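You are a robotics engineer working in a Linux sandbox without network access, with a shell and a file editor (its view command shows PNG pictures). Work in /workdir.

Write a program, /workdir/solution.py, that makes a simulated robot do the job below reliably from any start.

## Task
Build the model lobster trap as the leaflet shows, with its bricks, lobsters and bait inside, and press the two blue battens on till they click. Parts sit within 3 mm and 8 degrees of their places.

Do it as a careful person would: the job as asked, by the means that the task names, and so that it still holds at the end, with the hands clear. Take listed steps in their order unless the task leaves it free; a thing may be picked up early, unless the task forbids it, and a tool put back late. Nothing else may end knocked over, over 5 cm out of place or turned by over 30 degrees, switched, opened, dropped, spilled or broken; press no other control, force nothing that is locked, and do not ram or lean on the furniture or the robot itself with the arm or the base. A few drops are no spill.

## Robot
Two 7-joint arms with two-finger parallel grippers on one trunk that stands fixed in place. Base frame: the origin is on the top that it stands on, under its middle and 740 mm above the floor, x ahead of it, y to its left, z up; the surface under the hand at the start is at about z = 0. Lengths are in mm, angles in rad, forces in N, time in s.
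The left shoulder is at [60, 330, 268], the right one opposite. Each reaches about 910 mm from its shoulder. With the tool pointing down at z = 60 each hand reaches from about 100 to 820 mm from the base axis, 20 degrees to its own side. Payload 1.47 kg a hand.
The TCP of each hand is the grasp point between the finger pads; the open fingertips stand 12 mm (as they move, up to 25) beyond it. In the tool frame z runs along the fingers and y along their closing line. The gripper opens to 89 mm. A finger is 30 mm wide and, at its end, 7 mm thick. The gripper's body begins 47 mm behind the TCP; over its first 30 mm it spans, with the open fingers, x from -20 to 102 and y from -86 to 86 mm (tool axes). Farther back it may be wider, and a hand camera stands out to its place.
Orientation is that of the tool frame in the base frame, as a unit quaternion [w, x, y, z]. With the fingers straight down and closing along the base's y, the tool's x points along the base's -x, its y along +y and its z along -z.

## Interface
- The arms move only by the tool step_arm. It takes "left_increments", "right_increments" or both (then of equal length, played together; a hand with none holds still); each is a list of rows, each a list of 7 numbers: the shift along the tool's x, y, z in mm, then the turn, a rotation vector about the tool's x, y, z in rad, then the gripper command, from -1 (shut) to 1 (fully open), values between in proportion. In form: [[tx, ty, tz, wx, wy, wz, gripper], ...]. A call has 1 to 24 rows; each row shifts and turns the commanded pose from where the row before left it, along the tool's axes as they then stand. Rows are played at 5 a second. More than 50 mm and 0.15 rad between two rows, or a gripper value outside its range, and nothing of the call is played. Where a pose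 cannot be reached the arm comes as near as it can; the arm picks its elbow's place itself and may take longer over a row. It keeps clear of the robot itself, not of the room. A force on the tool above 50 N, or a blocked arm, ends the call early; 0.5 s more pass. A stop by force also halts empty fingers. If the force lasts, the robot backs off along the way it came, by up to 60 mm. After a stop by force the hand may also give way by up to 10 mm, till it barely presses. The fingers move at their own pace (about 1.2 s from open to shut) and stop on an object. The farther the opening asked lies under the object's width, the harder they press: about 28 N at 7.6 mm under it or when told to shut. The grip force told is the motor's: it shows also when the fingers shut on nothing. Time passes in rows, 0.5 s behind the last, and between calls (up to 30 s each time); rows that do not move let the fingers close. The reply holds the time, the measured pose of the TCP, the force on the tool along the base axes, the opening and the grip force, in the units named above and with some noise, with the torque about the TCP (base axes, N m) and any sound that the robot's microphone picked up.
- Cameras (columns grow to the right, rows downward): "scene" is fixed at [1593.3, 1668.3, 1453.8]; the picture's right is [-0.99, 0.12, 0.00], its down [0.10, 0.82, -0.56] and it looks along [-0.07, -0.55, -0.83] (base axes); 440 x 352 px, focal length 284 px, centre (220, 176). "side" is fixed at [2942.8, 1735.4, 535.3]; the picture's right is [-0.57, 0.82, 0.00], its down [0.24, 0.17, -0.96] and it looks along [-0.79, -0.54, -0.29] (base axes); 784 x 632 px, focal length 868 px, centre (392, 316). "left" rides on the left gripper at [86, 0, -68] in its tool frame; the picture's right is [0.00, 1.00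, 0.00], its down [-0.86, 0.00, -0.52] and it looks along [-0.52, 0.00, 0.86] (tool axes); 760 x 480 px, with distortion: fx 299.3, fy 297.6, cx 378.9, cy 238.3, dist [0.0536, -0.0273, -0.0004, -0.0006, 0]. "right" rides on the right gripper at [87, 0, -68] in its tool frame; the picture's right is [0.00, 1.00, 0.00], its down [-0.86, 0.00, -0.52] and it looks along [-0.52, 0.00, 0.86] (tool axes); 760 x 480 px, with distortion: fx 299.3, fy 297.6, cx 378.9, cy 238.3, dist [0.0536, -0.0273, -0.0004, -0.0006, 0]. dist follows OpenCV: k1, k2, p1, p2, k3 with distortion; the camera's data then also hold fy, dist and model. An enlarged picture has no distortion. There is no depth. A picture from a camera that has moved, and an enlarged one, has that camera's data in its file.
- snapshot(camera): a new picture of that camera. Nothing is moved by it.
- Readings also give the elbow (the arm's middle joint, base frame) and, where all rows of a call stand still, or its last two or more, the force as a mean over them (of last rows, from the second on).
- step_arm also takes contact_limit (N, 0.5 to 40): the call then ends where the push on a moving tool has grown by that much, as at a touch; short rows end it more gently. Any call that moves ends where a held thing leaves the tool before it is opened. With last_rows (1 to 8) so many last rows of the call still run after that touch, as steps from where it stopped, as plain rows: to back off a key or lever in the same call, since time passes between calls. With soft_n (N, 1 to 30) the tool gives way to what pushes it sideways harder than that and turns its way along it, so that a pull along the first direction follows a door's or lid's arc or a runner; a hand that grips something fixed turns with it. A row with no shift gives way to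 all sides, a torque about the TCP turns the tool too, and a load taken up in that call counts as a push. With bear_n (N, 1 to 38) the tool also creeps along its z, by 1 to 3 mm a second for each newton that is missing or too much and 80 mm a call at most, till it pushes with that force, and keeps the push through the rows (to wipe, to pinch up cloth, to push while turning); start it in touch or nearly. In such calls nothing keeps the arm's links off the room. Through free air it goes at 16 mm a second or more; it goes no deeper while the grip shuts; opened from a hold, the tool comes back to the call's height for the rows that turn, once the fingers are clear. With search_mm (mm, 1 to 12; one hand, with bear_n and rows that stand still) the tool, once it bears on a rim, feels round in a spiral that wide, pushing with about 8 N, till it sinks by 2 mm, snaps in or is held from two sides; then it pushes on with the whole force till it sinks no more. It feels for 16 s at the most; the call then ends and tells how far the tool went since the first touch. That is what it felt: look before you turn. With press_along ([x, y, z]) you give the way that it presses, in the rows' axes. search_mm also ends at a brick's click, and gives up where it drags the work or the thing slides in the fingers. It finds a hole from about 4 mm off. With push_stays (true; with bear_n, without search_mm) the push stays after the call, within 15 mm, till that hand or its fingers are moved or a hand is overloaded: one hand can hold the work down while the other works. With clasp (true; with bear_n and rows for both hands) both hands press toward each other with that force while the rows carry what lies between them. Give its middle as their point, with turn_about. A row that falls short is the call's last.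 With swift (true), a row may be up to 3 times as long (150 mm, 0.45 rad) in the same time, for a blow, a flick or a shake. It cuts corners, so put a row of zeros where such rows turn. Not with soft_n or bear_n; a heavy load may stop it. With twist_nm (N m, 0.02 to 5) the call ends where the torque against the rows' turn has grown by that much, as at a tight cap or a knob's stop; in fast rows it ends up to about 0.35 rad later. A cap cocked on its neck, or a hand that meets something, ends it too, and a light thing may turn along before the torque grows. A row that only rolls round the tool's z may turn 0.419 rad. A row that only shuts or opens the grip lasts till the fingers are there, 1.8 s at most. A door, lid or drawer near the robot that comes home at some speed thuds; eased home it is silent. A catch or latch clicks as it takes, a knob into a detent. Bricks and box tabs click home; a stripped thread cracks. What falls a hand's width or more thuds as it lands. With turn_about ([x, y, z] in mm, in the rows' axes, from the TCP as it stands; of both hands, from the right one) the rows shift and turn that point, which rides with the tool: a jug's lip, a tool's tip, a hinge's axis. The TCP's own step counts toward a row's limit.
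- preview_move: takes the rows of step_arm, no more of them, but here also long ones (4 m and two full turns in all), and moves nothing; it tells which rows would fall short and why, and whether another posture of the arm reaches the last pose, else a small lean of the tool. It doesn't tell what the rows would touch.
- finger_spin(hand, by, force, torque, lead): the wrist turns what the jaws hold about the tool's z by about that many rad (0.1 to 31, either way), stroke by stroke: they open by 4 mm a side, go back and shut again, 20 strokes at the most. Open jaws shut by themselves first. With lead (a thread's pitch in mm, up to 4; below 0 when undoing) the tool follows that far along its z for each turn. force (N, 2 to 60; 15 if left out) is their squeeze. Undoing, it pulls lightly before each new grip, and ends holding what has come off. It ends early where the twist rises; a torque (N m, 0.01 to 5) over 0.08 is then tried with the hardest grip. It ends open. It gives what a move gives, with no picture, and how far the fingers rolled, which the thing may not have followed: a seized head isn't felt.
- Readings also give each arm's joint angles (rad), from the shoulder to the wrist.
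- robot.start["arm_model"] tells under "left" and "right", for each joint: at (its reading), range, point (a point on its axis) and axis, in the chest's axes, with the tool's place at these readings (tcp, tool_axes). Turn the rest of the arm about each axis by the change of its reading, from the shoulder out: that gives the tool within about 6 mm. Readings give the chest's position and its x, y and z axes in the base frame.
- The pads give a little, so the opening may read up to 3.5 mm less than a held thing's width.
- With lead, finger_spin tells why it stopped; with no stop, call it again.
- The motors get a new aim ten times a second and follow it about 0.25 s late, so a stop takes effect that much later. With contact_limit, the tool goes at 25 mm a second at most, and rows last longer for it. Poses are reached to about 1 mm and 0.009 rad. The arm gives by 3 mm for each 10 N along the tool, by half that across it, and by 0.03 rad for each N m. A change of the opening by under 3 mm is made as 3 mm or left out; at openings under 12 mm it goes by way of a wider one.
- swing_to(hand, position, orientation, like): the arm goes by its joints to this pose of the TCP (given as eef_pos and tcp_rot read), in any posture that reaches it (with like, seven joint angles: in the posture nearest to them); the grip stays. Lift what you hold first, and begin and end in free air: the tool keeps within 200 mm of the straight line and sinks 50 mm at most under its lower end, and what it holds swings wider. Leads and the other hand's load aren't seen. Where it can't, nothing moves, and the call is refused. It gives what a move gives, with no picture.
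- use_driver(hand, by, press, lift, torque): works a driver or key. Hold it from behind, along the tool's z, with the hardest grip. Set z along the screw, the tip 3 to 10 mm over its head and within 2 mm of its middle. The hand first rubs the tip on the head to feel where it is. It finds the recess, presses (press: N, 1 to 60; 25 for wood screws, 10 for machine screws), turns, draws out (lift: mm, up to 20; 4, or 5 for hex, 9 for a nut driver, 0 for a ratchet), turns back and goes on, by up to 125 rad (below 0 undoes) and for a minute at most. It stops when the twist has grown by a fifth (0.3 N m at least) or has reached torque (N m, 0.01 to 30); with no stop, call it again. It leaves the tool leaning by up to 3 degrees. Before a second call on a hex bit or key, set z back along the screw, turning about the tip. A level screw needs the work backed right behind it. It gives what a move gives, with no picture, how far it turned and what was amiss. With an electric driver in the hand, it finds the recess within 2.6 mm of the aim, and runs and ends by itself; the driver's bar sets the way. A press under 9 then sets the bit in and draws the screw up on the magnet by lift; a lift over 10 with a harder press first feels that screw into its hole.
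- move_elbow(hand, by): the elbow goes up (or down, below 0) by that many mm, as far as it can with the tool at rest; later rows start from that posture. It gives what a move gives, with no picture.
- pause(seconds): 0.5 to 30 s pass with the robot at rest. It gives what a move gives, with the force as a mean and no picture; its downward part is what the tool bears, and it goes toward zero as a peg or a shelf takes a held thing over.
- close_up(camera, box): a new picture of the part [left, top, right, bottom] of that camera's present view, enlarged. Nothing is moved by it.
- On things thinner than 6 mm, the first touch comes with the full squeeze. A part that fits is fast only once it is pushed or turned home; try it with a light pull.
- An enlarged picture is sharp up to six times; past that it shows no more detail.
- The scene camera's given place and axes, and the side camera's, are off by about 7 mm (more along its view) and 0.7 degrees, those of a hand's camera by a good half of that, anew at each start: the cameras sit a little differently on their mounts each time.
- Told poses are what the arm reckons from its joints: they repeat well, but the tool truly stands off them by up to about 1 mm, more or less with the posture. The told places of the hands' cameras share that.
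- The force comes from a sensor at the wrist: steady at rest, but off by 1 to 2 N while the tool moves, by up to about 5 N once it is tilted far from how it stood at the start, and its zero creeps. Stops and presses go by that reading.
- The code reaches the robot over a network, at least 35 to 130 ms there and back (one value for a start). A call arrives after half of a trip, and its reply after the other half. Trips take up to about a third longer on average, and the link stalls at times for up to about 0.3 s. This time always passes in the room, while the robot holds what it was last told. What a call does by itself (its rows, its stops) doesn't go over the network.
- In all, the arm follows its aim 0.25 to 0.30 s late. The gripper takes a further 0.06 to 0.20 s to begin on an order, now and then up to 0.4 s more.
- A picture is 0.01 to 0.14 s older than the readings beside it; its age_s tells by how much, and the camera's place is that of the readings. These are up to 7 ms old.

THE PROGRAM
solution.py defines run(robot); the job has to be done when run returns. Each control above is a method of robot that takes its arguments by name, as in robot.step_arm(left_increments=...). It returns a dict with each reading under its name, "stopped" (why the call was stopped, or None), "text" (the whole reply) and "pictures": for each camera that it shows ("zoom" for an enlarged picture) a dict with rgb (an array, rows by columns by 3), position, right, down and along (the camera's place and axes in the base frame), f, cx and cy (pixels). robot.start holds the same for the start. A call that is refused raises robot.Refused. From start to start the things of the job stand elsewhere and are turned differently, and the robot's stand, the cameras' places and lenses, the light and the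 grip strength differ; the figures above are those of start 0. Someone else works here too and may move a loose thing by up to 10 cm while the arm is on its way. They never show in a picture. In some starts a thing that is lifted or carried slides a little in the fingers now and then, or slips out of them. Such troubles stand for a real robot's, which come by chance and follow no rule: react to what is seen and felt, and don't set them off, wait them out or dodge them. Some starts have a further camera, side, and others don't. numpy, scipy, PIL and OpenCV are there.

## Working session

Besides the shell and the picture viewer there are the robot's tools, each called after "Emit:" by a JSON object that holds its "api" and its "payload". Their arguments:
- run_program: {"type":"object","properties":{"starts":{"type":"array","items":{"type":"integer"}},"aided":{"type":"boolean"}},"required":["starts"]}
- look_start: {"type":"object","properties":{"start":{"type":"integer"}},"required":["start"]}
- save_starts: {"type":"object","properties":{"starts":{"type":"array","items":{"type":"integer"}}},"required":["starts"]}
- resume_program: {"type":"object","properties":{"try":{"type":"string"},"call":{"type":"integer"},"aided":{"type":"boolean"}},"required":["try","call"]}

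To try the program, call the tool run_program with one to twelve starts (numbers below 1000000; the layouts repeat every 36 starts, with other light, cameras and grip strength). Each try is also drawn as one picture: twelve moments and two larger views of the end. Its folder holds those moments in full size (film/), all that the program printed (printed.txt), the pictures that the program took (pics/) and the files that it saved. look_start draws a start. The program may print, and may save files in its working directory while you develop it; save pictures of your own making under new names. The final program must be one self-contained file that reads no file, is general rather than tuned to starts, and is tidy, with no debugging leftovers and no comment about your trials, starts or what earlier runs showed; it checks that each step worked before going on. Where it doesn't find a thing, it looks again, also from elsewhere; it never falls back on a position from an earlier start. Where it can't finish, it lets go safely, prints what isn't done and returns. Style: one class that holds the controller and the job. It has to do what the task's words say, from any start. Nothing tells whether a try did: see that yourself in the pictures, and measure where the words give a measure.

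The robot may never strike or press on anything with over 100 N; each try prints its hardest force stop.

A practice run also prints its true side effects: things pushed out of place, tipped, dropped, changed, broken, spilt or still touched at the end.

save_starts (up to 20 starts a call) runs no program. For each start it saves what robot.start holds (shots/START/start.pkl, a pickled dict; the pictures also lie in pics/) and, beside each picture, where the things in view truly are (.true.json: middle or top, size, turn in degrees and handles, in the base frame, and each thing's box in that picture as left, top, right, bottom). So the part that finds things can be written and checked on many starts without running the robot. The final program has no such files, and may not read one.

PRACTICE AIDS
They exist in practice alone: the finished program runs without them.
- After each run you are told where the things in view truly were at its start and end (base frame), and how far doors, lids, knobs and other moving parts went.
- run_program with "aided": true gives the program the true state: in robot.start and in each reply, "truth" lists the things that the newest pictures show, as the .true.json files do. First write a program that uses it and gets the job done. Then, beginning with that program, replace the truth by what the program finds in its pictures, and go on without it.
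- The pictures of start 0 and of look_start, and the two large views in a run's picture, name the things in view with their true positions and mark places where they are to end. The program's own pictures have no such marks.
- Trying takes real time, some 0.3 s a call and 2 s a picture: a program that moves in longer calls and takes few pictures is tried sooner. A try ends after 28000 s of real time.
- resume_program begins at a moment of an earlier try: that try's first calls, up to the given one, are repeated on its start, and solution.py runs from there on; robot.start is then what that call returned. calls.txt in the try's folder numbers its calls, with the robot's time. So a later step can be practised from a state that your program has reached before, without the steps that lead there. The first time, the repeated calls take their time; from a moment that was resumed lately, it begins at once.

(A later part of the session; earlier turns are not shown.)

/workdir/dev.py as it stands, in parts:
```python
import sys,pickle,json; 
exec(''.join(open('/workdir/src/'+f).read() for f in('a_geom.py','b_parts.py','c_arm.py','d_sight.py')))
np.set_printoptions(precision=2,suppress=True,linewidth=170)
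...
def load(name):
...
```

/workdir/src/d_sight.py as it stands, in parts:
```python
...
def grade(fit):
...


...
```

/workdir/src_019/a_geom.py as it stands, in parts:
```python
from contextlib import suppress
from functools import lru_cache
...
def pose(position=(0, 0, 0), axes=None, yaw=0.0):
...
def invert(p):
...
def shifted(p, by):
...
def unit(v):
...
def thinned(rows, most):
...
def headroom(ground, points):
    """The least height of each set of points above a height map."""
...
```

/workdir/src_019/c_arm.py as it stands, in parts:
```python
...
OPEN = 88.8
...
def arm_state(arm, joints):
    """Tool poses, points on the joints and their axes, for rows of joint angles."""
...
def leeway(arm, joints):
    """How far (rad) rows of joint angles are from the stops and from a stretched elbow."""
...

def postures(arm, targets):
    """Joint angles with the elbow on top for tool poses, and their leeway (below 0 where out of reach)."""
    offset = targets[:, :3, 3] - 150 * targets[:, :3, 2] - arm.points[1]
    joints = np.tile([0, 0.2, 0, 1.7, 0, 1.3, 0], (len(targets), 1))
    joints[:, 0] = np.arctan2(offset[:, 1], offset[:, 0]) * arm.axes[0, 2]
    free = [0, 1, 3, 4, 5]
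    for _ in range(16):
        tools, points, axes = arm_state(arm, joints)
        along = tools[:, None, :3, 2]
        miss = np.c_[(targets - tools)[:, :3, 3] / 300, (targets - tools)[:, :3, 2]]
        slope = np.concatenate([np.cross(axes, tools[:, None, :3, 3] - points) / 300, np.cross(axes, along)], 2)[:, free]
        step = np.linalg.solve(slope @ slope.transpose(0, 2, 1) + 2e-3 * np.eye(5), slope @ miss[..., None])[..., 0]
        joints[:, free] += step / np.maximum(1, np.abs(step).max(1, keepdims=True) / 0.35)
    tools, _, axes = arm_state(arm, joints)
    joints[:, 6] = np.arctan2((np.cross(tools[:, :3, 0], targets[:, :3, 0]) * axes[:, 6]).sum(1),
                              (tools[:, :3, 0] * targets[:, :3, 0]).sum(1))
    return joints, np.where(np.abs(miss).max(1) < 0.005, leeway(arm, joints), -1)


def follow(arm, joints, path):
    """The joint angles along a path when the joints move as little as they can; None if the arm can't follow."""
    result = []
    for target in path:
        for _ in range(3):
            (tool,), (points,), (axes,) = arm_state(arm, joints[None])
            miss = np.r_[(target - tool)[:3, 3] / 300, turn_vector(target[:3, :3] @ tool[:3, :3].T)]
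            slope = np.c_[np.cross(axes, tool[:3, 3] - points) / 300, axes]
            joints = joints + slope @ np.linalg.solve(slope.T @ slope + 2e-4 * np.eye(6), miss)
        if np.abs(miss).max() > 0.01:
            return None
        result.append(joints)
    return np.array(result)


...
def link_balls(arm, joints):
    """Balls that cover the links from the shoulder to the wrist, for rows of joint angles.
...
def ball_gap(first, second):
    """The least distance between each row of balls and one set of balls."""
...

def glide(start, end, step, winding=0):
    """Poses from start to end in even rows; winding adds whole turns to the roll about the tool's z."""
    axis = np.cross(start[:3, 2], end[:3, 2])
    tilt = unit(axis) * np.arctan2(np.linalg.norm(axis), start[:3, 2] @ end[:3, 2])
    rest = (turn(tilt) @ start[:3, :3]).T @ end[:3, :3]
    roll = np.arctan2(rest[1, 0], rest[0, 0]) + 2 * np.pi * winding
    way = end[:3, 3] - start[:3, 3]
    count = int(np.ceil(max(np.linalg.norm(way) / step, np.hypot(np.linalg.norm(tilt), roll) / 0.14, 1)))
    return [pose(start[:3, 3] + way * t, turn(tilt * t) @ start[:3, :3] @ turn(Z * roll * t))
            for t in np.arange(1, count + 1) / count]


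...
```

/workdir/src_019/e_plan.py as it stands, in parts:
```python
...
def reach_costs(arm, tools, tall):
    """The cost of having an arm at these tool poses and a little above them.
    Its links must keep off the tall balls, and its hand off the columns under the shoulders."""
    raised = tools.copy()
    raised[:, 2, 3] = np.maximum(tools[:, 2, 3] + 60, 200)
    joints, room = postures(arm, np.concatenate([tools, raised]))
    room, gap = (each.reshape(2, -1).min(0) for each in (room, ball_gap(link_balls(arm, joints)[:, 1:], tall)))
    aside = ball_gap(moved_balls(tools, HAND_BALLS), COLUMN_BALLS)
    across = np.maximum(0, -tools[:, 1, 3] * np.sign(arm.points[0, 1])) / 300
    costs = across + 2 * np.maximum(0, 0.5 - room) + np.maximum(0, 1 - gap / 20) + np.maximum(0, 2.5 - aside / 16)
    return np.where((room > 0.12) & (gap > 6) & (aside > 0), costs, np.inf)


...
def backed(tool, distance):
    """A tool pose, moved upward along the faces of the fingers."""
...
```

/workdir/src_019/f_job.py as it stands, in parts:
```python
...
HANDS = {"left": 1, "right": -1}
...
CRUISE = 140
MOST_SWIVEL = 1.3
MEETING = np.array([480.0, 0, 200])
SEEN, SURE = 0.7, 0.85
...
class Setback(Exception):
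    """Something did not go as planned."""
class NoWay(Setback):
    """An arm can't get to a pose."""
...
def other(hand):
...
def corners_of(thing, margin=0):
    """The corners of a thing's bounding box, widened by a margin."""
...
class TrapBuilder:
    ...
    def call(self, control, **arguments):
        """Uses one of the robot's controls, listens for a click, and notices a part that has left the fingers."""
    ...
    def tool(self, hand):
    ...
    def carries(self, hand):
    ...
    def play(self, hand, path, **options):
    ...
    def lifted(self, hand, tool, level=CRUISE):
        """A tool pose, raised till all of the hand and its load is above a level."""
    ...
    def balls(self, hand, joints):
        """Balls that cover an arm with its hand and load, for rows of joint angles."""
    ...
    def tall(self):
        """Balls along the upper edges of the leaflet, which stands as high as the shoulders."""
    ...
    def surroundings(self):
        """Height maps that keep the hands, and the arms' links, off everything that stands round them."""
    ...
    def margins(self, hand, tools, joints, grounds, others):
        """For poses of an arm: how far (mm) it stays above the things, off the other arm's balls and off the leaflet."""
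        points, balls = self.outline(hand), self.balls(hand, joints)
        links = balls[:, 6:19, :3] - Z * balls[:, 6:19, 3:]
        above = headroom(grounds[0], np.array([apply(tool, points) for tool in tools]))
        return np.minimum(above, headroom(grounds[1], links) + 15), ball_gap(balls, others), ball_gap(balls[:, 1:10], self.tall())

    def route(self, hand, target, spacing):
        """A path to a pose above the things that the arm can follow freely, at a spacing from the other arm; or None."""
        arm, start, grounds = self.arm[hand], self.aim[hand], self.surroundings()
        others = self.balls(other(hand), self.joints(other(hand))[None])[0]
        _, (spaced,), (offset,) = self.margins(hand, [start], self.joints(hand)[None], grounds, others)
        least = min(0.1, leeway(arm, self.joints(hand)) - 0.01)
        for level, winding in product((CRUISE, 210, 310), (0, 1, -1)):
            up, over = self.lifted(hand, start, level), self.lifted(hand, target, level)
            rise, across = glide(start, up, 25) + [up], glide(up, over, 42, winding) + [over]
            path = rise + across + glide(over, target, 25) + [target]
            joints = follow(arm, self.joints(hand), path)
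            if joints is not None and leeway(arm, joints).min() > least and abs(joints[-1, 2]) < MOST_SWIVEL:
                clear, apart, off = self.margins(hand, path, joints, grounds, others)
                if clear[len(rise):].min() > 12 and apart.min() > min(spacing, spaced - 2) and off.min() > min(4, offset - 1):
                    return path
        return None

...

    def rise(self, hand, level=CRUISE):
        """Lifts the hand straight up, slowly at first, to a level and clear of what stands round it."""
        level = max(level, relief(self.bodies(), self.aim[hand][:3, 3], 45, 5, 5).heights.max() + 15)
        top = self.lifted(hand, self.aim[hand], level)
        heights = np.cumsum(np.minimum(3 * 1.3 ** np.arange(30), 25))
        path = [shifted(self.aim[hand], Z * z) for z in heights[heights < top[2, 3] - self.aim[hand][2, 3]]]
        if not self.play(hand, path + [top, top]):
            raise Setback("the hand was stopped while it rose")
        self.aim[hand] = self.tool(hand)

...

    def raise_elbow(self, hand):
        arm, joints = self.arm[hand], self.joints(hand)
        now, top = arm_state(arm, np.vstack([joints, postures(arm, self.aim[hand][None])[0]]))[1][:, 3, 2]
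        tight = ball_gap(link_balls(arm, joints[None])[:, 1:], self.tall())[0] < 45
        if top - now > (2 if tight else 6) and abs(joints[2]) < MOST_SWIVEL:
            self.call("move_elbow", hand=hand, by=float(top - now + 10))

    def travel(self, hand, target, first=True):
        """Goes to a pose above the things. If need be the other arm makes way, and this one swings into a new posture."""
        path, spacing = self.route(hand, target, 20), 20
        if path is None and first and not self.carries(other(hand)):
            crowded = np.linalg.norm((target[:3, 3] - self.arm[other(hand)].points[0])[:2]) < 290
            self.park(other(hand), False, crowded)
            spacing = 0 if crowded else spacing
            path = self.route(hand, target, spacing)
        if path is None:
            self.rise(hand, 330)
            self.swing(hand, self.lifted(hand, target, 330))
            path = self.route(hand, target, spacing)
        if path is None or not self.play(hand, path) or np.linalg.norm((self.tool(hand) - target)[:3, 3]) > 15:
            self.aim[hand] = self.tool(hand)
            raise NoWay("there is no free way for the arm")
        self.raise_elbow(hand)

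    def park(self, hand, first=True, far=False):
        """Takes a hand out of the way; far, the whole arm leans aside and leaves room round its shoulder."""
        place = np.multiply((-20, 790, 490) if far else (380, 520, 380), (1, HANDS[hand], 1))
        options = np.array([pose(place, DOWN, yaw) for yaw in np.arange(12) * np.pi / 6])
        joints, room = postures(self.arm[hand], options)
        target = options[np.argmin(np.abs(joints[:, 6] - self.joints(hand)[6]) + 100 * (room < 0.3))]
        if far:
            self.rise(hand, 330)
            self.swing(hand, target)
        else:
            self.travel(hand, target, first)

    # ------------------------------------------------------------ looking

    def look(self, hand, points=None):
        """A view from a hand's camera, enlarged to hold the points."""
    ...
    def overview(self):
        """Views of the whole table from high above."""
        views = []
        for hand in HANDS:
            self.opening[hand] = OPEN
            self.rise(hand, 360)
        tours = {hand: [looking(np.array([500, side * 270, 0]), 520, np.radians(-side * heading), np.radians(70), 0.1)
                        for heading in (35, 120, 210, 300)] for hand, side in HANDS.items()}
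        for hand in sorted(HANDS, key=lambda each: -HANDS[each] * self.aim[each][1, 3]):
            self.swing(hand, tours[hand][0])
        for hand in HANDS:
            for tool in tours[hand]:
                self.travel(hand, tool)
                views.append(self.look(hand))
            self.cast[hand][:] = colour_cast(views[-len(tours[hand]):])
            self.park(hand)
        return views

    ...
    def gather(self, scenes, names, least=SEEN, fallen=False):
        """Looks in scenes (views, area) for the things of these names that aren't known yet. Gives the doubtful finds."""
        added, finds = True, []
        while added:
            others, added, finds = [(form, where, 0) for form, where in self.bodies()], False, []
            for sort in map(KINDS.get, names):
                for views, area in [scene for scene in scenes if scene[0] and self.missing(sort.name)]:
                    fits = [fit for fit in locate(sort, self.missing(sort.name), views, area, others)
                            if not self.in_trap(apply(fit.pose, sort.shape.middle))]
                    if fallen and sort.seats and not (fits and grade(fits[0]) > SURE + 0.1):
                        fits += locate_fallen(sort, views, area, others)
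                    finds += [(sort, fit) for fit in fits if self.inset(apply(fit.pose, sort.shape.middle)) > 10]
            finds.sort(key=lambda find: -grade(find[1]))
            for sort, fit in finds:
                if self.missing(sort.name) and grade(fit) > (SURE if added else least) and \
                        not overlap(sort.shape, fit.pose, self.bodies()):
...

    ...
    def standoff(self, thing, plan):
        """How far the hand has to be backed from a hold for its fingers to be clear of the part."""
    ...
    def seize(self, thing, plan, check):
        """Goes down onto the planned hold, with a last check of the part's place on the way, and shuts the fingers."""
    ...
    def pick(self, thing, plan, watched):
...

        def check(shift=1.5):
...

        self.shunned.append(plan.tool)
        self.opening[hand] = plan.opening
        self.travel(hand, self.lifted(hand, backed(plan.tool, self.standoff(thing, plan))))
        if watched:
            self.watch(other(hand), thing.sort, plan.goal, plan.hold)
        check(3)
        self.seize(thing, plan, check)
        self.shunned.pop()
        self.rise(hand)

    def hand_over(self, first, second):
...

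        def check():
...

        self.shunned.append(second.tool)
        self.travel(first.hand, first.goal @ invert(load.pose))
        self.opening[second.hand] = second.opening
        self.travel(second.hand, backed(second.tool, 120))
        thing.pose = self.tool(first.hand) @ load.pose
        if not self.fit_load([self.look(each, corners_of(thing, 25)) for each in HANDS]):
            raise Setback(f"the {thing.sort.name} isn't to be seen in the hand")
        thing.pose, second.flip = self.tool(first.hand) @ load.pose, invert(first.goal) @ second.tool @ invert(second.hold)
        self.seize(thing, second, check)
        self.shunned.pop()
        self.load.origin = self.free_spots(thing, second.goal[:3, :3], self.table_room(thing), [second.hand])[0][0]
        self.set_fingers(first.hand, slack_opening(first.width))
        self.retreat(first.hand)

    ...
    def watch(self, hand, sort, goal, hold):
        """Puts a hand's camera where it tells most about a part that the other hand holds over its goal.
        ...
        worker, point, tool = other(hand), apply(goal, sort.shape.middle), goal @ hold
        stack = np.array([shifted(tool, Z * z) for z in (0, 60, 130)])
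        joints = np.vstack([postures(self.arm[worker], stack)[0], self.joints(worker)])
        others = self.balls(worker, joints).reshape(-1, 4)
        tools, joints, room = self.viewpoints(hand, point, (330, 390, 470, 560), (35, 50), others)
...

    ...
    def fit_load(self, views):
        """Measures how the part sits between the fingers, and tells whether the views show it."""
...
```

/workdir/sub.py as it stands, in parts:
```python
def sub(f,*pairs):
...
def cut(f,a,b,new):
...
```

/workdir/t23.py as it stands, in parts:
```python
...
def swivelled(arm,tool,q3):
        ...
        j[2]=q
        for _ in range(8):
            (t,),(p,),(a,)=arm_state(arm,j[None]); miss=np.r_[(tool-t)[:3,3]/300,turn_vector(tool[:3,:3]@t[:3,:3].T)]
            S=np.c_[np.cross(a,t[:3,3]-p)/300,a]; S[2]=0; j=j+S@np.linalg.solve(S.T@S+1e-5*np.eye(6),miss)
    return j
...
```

```bash
cd /workdir && python - <<'EOF'
from sub import *
sub('a_geom.py',('from contextlib import suppress','from contextlib import contextmanager, suppress'))
sub('c_arm.py',
('''def postures(arm, targets):
    """Joint angles with the elbow on top for tool poses, and their leeway (below 0 where out of reach)."""''',
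'''def postures(arm, targets, swivel=0.0):
    """Joint angles for tool poses, and their leeway (below 0 where out of reach).
    The elbow is on top, or swivelled outward by a roll of the upper arm."""'''),
('np.tile([0, 0.2, 0, 1.7, 0, 1.3, 0], (len(targets), 1))','np.tile([0, 0.2, swivel, 1.7, 0, 1.3, 0], (len(targets), 1))'),
('''        for _ in range(3):
            (tool,), (points,), (axes,) = arm_state(arm, joints[None])''','''        for _ in range(8):
            (tool,), (points,), (axes,) = arm_state(arm, joints[None])'''),
('''2e-4 * np.eye(6), miss)
        if np.abs(miss).max() > 0.01:
            return None
''','''2e-4 * np.eye(6), miss)
            if np.abs(miss).max() < 0.01:
                break
        else:
            return None
'''),
('''def glide(''','''def link_gap(arm, joints, tall):
    """How far the links keep off some tall balls, for rows of joint angles."""
    return ball_gap(link_balls(arm, joints)[:, 1:10], tall)


def clear_postures(arm, targets, tall):
    """Postures with the elbow swivelled where that keeps the links off the tall balls, their leeway, and that gap."""
    joints, room = postures(arm, targets)
    gap = link_gap(arm, joints, tall)
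    for swivel in (0.75, -0.5):
        tight = np.flatnonzero((gap < 15) & (room > 0))
        if len(tight):
            swivelled, slack = postures(arm, targets[tight], swivel)
            wider = link_gap(arm, swivelled, tall)
            better = (wider > gap[tight] + 4) & (slack > 0.12)
            for old, new in ((joints, swivelled), (room, slack), (gap, wider)):
                old[tight[better]] = new[better]
    return joints, room, gap


def sag(arm, joints):
    """How far the elbow is below its highest place for the same tool pose."""
    tools, points, _ = arm_state(arm, joints[None])
    return arm_state(arm, postures(arm, tools)[0])[1][0, 3, 2] - points[0, 3, 2]


def glide('''))
sub('e_plan.py',
('''    joints, room = postures(arm, np.concatenate([tools, raised]))
    room, gap = (each.reshape(2, -1).min(0) for each in (room, ball_gap(link_balls(arm, joints)[:, 1:], tall)))
''','''    joints, room, gap = clear_postures(arm, np.concatenate([tools, raised]), tall)
    room, gap = (each.reshape(2, -1).min(0) for each in (room, gap))
'''),
('''    costs = across + 2 * np.maximum(0, 0.5 - room) + np.maximum(0, 1 - gap / 20) + np.maximum(0, 2.5 - aside / 16)
    return np.where((room > 0.12) & (gap > 6) & (aside > 0), costs, np.inf)''',
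'''    costs = across + 0.6 * np.abs(joints[:len(tools), 2]) + 2 * np.maximum(0, 0.5 - room)
    costs += np.maximum(0, 1 - gap / 20) + np.maximum(0, 3 - gap / 3) + np.maximum(0, 2.5 - aside / 16)
    return np.where((room > 0.12) & (gap > -2) & (aside > 0), costs, np.inf)'''))
cut('f_job.py','    def route(self','    def rise(self','''    def route(self, hand, target, spacing, berth):
        """A path to a pose above the things that the arm can follow freely, or None.
        It keeps a spacing from the other arm, and ends a berth away from the leaflet."""
        arm, start, grounds = self.arm[hand], self.aim[hand], self.surroundings()
        others = self.balls(other(hand), self.joints(other(hand))[None])[0]
        _, (spaced,), (offset,) = self.margins(hand, [start], self.joints(hand)[None], grounds, others)
        least = min(0.1, leeway(arm, self.joints(hand)) - 0.01)
        for level, winding in product((CRUISE, 210, 310), (0, 1, -1)):
            up, over = self.lifted(hand, start, level), self.lifted(hand, target, level)
            rise, across = glide(start, up, 25) + [up], glide(up, over, 42, winding) + [over]
            path = rise + across + glide(over, target, 25) + [target]
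            joints = follow(arm, self.joints(hand), path)
            if joints is None or leeway(arm, joints).min() < least or abs(joints[-1, 2]) > MOST_SWIVEL:
                continue
            clear, apart, off = self.margins(hand, path, joints, grounds, others)
            if clear[len(rise):].min() > 12 and apart.min() > min(spacing, spaced - 2) and off[-1] > berth \\
                    and off.min() > min(5, offset - 1, berth) and sag(arm, joints[-1]) < MOST_SAG:
                return path
        return None

    def swing(self, hand, target, swivel=0.0):
        """Goes to a pose by the joints, into a new posture."""
        x, y, z, w = Rotation.from_matrix(target[:3, :3]).as_quat().tolist()
        like = postures(self.arm[hand], target[None], swivel)[0][0].tolist()
        reply = self.call("swing_to", hand=hand, position=target[:3, 3].tolist(), orientation=[w, x, y, z], like=like)
        self.aim[hand] = self.tool(hand) if reply["stopped"] else target
        if reply["stopped"]:
            raise Setback(reply["stopped"])

''')
cut('f_job.py','    def raise_elbow(self','    def park(self','''    def raise_elbow(self, hand):
        """Brings the elbow back on top, unless that takes the arm close to the leaflet."""
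        arm, joints = self.arm[hand], self.joints(hand)
        way = np.linspace(joints, postures(arm, self.aim[hand][None])[0][0], 4)
        gaps, low = link_gap(arm, way, self.tall()), sag(arm, joints)
        if (2 if gaps[0] < 45 else 6) < low < MOST_SAG and gaps[1:].min() > min(gaps[0], 20) and abs(joints[2]) < MOST_SWIVEL:
            self.call("move_elbow", hand=hand, by=float(low + 10))

    def travel(self, hand, target, make_way=True):
        """Goes to a pose above the things. If need be the other arm makes way, and this one swings into a new posture."""
        (joints,), _, (gap,) = clear_postures(self.arm[hand], target[None], self.tall())
        spacing, berth = 20, min(10, gap - 4)
        path = self.route(hand, target, spacing, berth)
        if path is None and make_way and not self.carries(other(hand)):
            crowded = np.linalg.norm((target[:3, 3] - self.arm[other(hand)].points[0])[:2]) < 290
            self.park(other(hand), False, crowded)
            spacing = 0 if crowded else spacing
            path = self.route(hand, target, spacing, berth)
        if path is None:
            high = self.lifted(hand, target, SWING_LEVEL)
            out = (high[:3, 3] - self.arm[hand].points[0]) * (1, 1, 0)
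            self.rise(hand, SWING_LEVEL)
            self.swing(hand, shifted(high, -unit(out) * max(np.linalg.norm(out) - 570, 0)), joints[2])
            path = self.route(hand, target, spacing, berth - 6)
        if path is None or not self.play(hand, path) or np.linalg.norm((self.tool(hand) - target)[:3, 3]) > 15:
            self.aim[hand] = self.tool(hand)
            raise NoWay("there is no free way for the arm")
        self.raise_elbow(hand)

    @contextmanager
    def trying(self, tool):
        """Shuns a tool pose from now on if what is done there fails."""
        try:
            yield
        except Setback:
            self.shunned.append(tool)
            raise

''')
sub('f_job.py',
('MOST_SWIVEL = 1.3\n','SWING_LEVEL = 330\nMOST_SWIVEL, MOST_SAG = 1.3, 130\n'),
('def park(self, hand, first=True, far=False):','def park(self, hand, make_way=True, far=False):'),
('''            self.rise(hand, 330)
            self.swing(hand, target)
        else:
            self.travel(hand, target, first)''','''            self.rise(hand, SWING_LEVEL)
            self.swing(hand, target)
        else:
            self.travel(hand, target, make_way)'''),
('''        self.shunned.append(plan.tool)
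        self.opening[hand] = plan.opening
        self.travel(hand, self.lifted(hand, backed(plan.tool, self.standoff(thing, plan))))
        if watched:
            self.watch(other(hand), thing.sort, plan.goal, plan.hold)
        check(3)
        self.seize(thing, plan, check)
        self.shunned.pop()
''','''        with self.trying(plan.tool):
            self.opening[hand] = plan.opening
            self.travel(hand, self.lifted(hand, backed(plan.tool, self.standoff(thing, plan))))
            if watched:
                with suppress(NoWay):
                    self.watch(other(hand), thing.sort, plan.goal, plan.hold)
            check(3)
            self.seize(thing, plan, check)
'''),
('''        self.shunned.append(second.tool)
        self.travel(first.hand, first.goal @ invert(load.pose))
        self.opening[second.hand] = second.opening
        self.travel(second.hand, backed(second.tool, 120))
        thing.pose = self.tool(first.hand) @ load.pose
        if not self.fit_load([self.look(each, corners_of(thing, 25)) for each in HANDS]):
            raise Setback(f"the {thing.sort.name} isn't to be seen in the hand")
        thing.pose, second.flip = self.tool(first.hand) @ load.pose, invert(first.goal) @ second.tool @ invert(second.hold)
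        self.seize(thing, second, check)
        self.shunned.pop()
''','''        with self.trying(second.tool):
            self.travel(first.hand, first.goal @ invert(load.pose))
            self.opening[second.hand] = second.opening
            self.travel(second.hand, backed(second.tool, 120))
            thing.pose = self.tool(first.hand) @ load.pose
            if not self.fit_load([self.look(each, corners_of(thing, 25)) for each in HANDS]):
                raise Setback(f"the {thing.sort.name} isn't to be seen in the hand")
            thing.pose, second.flip = self.tool(first.hand) @ load.pose, invert(first.goal) @ second.tool @ invert(second.hold)
            self.seize(thing, second, check)
'''),
('''        stack = np.array([shifted(tool, Z * z) for z in (0, 60, 130)])
        joints = np.vstack([postures(self.arm[worker], stack)[0], self.joints(worker)])
''','''        stops = [shifted(tool, Z * z) for z in (0, 60, 130)]
        if not self.load:
            raised = shifted(self.aim[worker], Z * 70)
            stops += list(thinned(np.array([raised] + glide(raised, stops[-1], 100)), 6))
        joints = np.vstack([clear_postures(self.arm[worker], np.array(stops), self.tall())[0], self.joints(worker)])
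'''),
('''            self.opening[hand] = OPEN
            self.travel(hand, tools[best])
''','''            self.opening[hand] = OPEN
            with self.trying(tools[best]):
                self.travel(hand, tools[best], False)
'''),
('''            finds.sort(key=lambda find: -grade(find[1]))
''','''            # an end frame has nearly all the edges of the net frame, so it gets the first claim on a place
            finds.sort(key=lambda find: 0.08 * (find[0].name == "net frame") - grade(find[1]))
'''),
('''        return np.minimum(above, headroom(grounds[1], links) + 15), ball_gap(balls, others), ball_gap(balls[:, 1:10], self.tall())''',
'''        above = np.minimum(above, headroom(grounds[1], links) + 15)
        return above, ball_gap(balls, others), link_gap(self.arm[hand], joints, self.tall())'''))
EOF
python build.py && time (echo 019_start17 019_start6 014_start2 014_start22 019_start3 019_start23 019_start15 019_start14 | xargs -P 2 -n 1 python t_all.py)
```

```text
2268 lines
019_start6 bea:l0.2 lob:l0.2 lob:l0.2 bri:l1.1 bri:l1.2 sid:r0.0 sid:r0.6 end:l0.1 end:l0.2 net:l0.1 lat:r0.6 lat:r0.7 lat:r0.8 lat:r0.9 buo:l6.7 bat:l0.3 bat:l0.7
019_start17 bea:l1.3 lob:l1.0 lob:l0.9 bri:l2.9 bri:l3.7> bri:l1.0 sid:r0.6 sid:r0.3 end:l0.6 end:l0.4 net:l0.4 lat:r0.8 lat:r0.8 lat:r0.8 lat:r0.8 buo:l1.0 bat:l1.0 bat:l0.8
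014_start2 bea:l0.5 lob:l0.2 lob:l0.2 bri:l1.1 bri:l2.0 sid:r0.4 side panel MISSING end:l0.6 end:l0.1 net:l0.3 lat:r1.6 lat:r1.1 lat:r1.0 lat:r1.1 buo:l0.4 bat:l0.8 bat:l0.3
014_start22 bea:l0.4 lob:l0.7 lob:l0.7 bri:l1.3 bri:l3.7 sid:r0.2 sid:r0.2 end:l0.3 end:l0.1 net:l0.1 lat:r0.7 lat:r0.7 lat:r0.7 lat:r0.7 buo:l0.4 bat:l0.5 bat:l0.6
019_start23 bea:r1.3 lob:l0.3 lob:l1.0 bri:l1.2 bri:l1.9 sid:r0.2 sid:r0.0 end:l0.2 end:r0.6 net:l0.5 lat:r0.7 lat:r0.8 lat:r1.6 lat:l2.9 buo:l1.9 bat:r2.6 bat:r4.3
019_start3 bea:r1.2 lob:l0.2 lob:l1.0 bri:l2.0 bri:l3.3> bri:l1.1 sid:r0.4 sid:r0.4 end:r0.4 end:r0.7 net:r0.5 lat:r2.0 lat:l3.4 lat:l3.6 lat:l4.3> lat:r0.6 buo:l1.9 bat:r1.5 bat:r4.3
019_start15 bea:l0.2 lob:l0.2 lob:l0.2 bri:l1.2 bri:l2.8> bri:l1.5 sid:l0.8 sid:r0.2 end:l0.3 end:l0.1 net:l0.1 lat:r1.2 lat:r1.0 lat:r1.2 lat:r1.4 buo:l0.3> buo:l2.3 bat:l0.7 bat:l0.5
019_start14 bea:l0.2 lob:l0.2 lob:l0.2 bri:l1.2 bri:l1.2 sid:r0.2 sid:r0.2 end:l0.3 end:l0.1 net:l0.1 lat:r0.8 lat:r0.8 lat:r0.8 lat:r0.8 buo:l0.3 bat:l0.7 bat:l0.5
real	1m25.368s
user	2m38.800s
sys	0m1.627s
```

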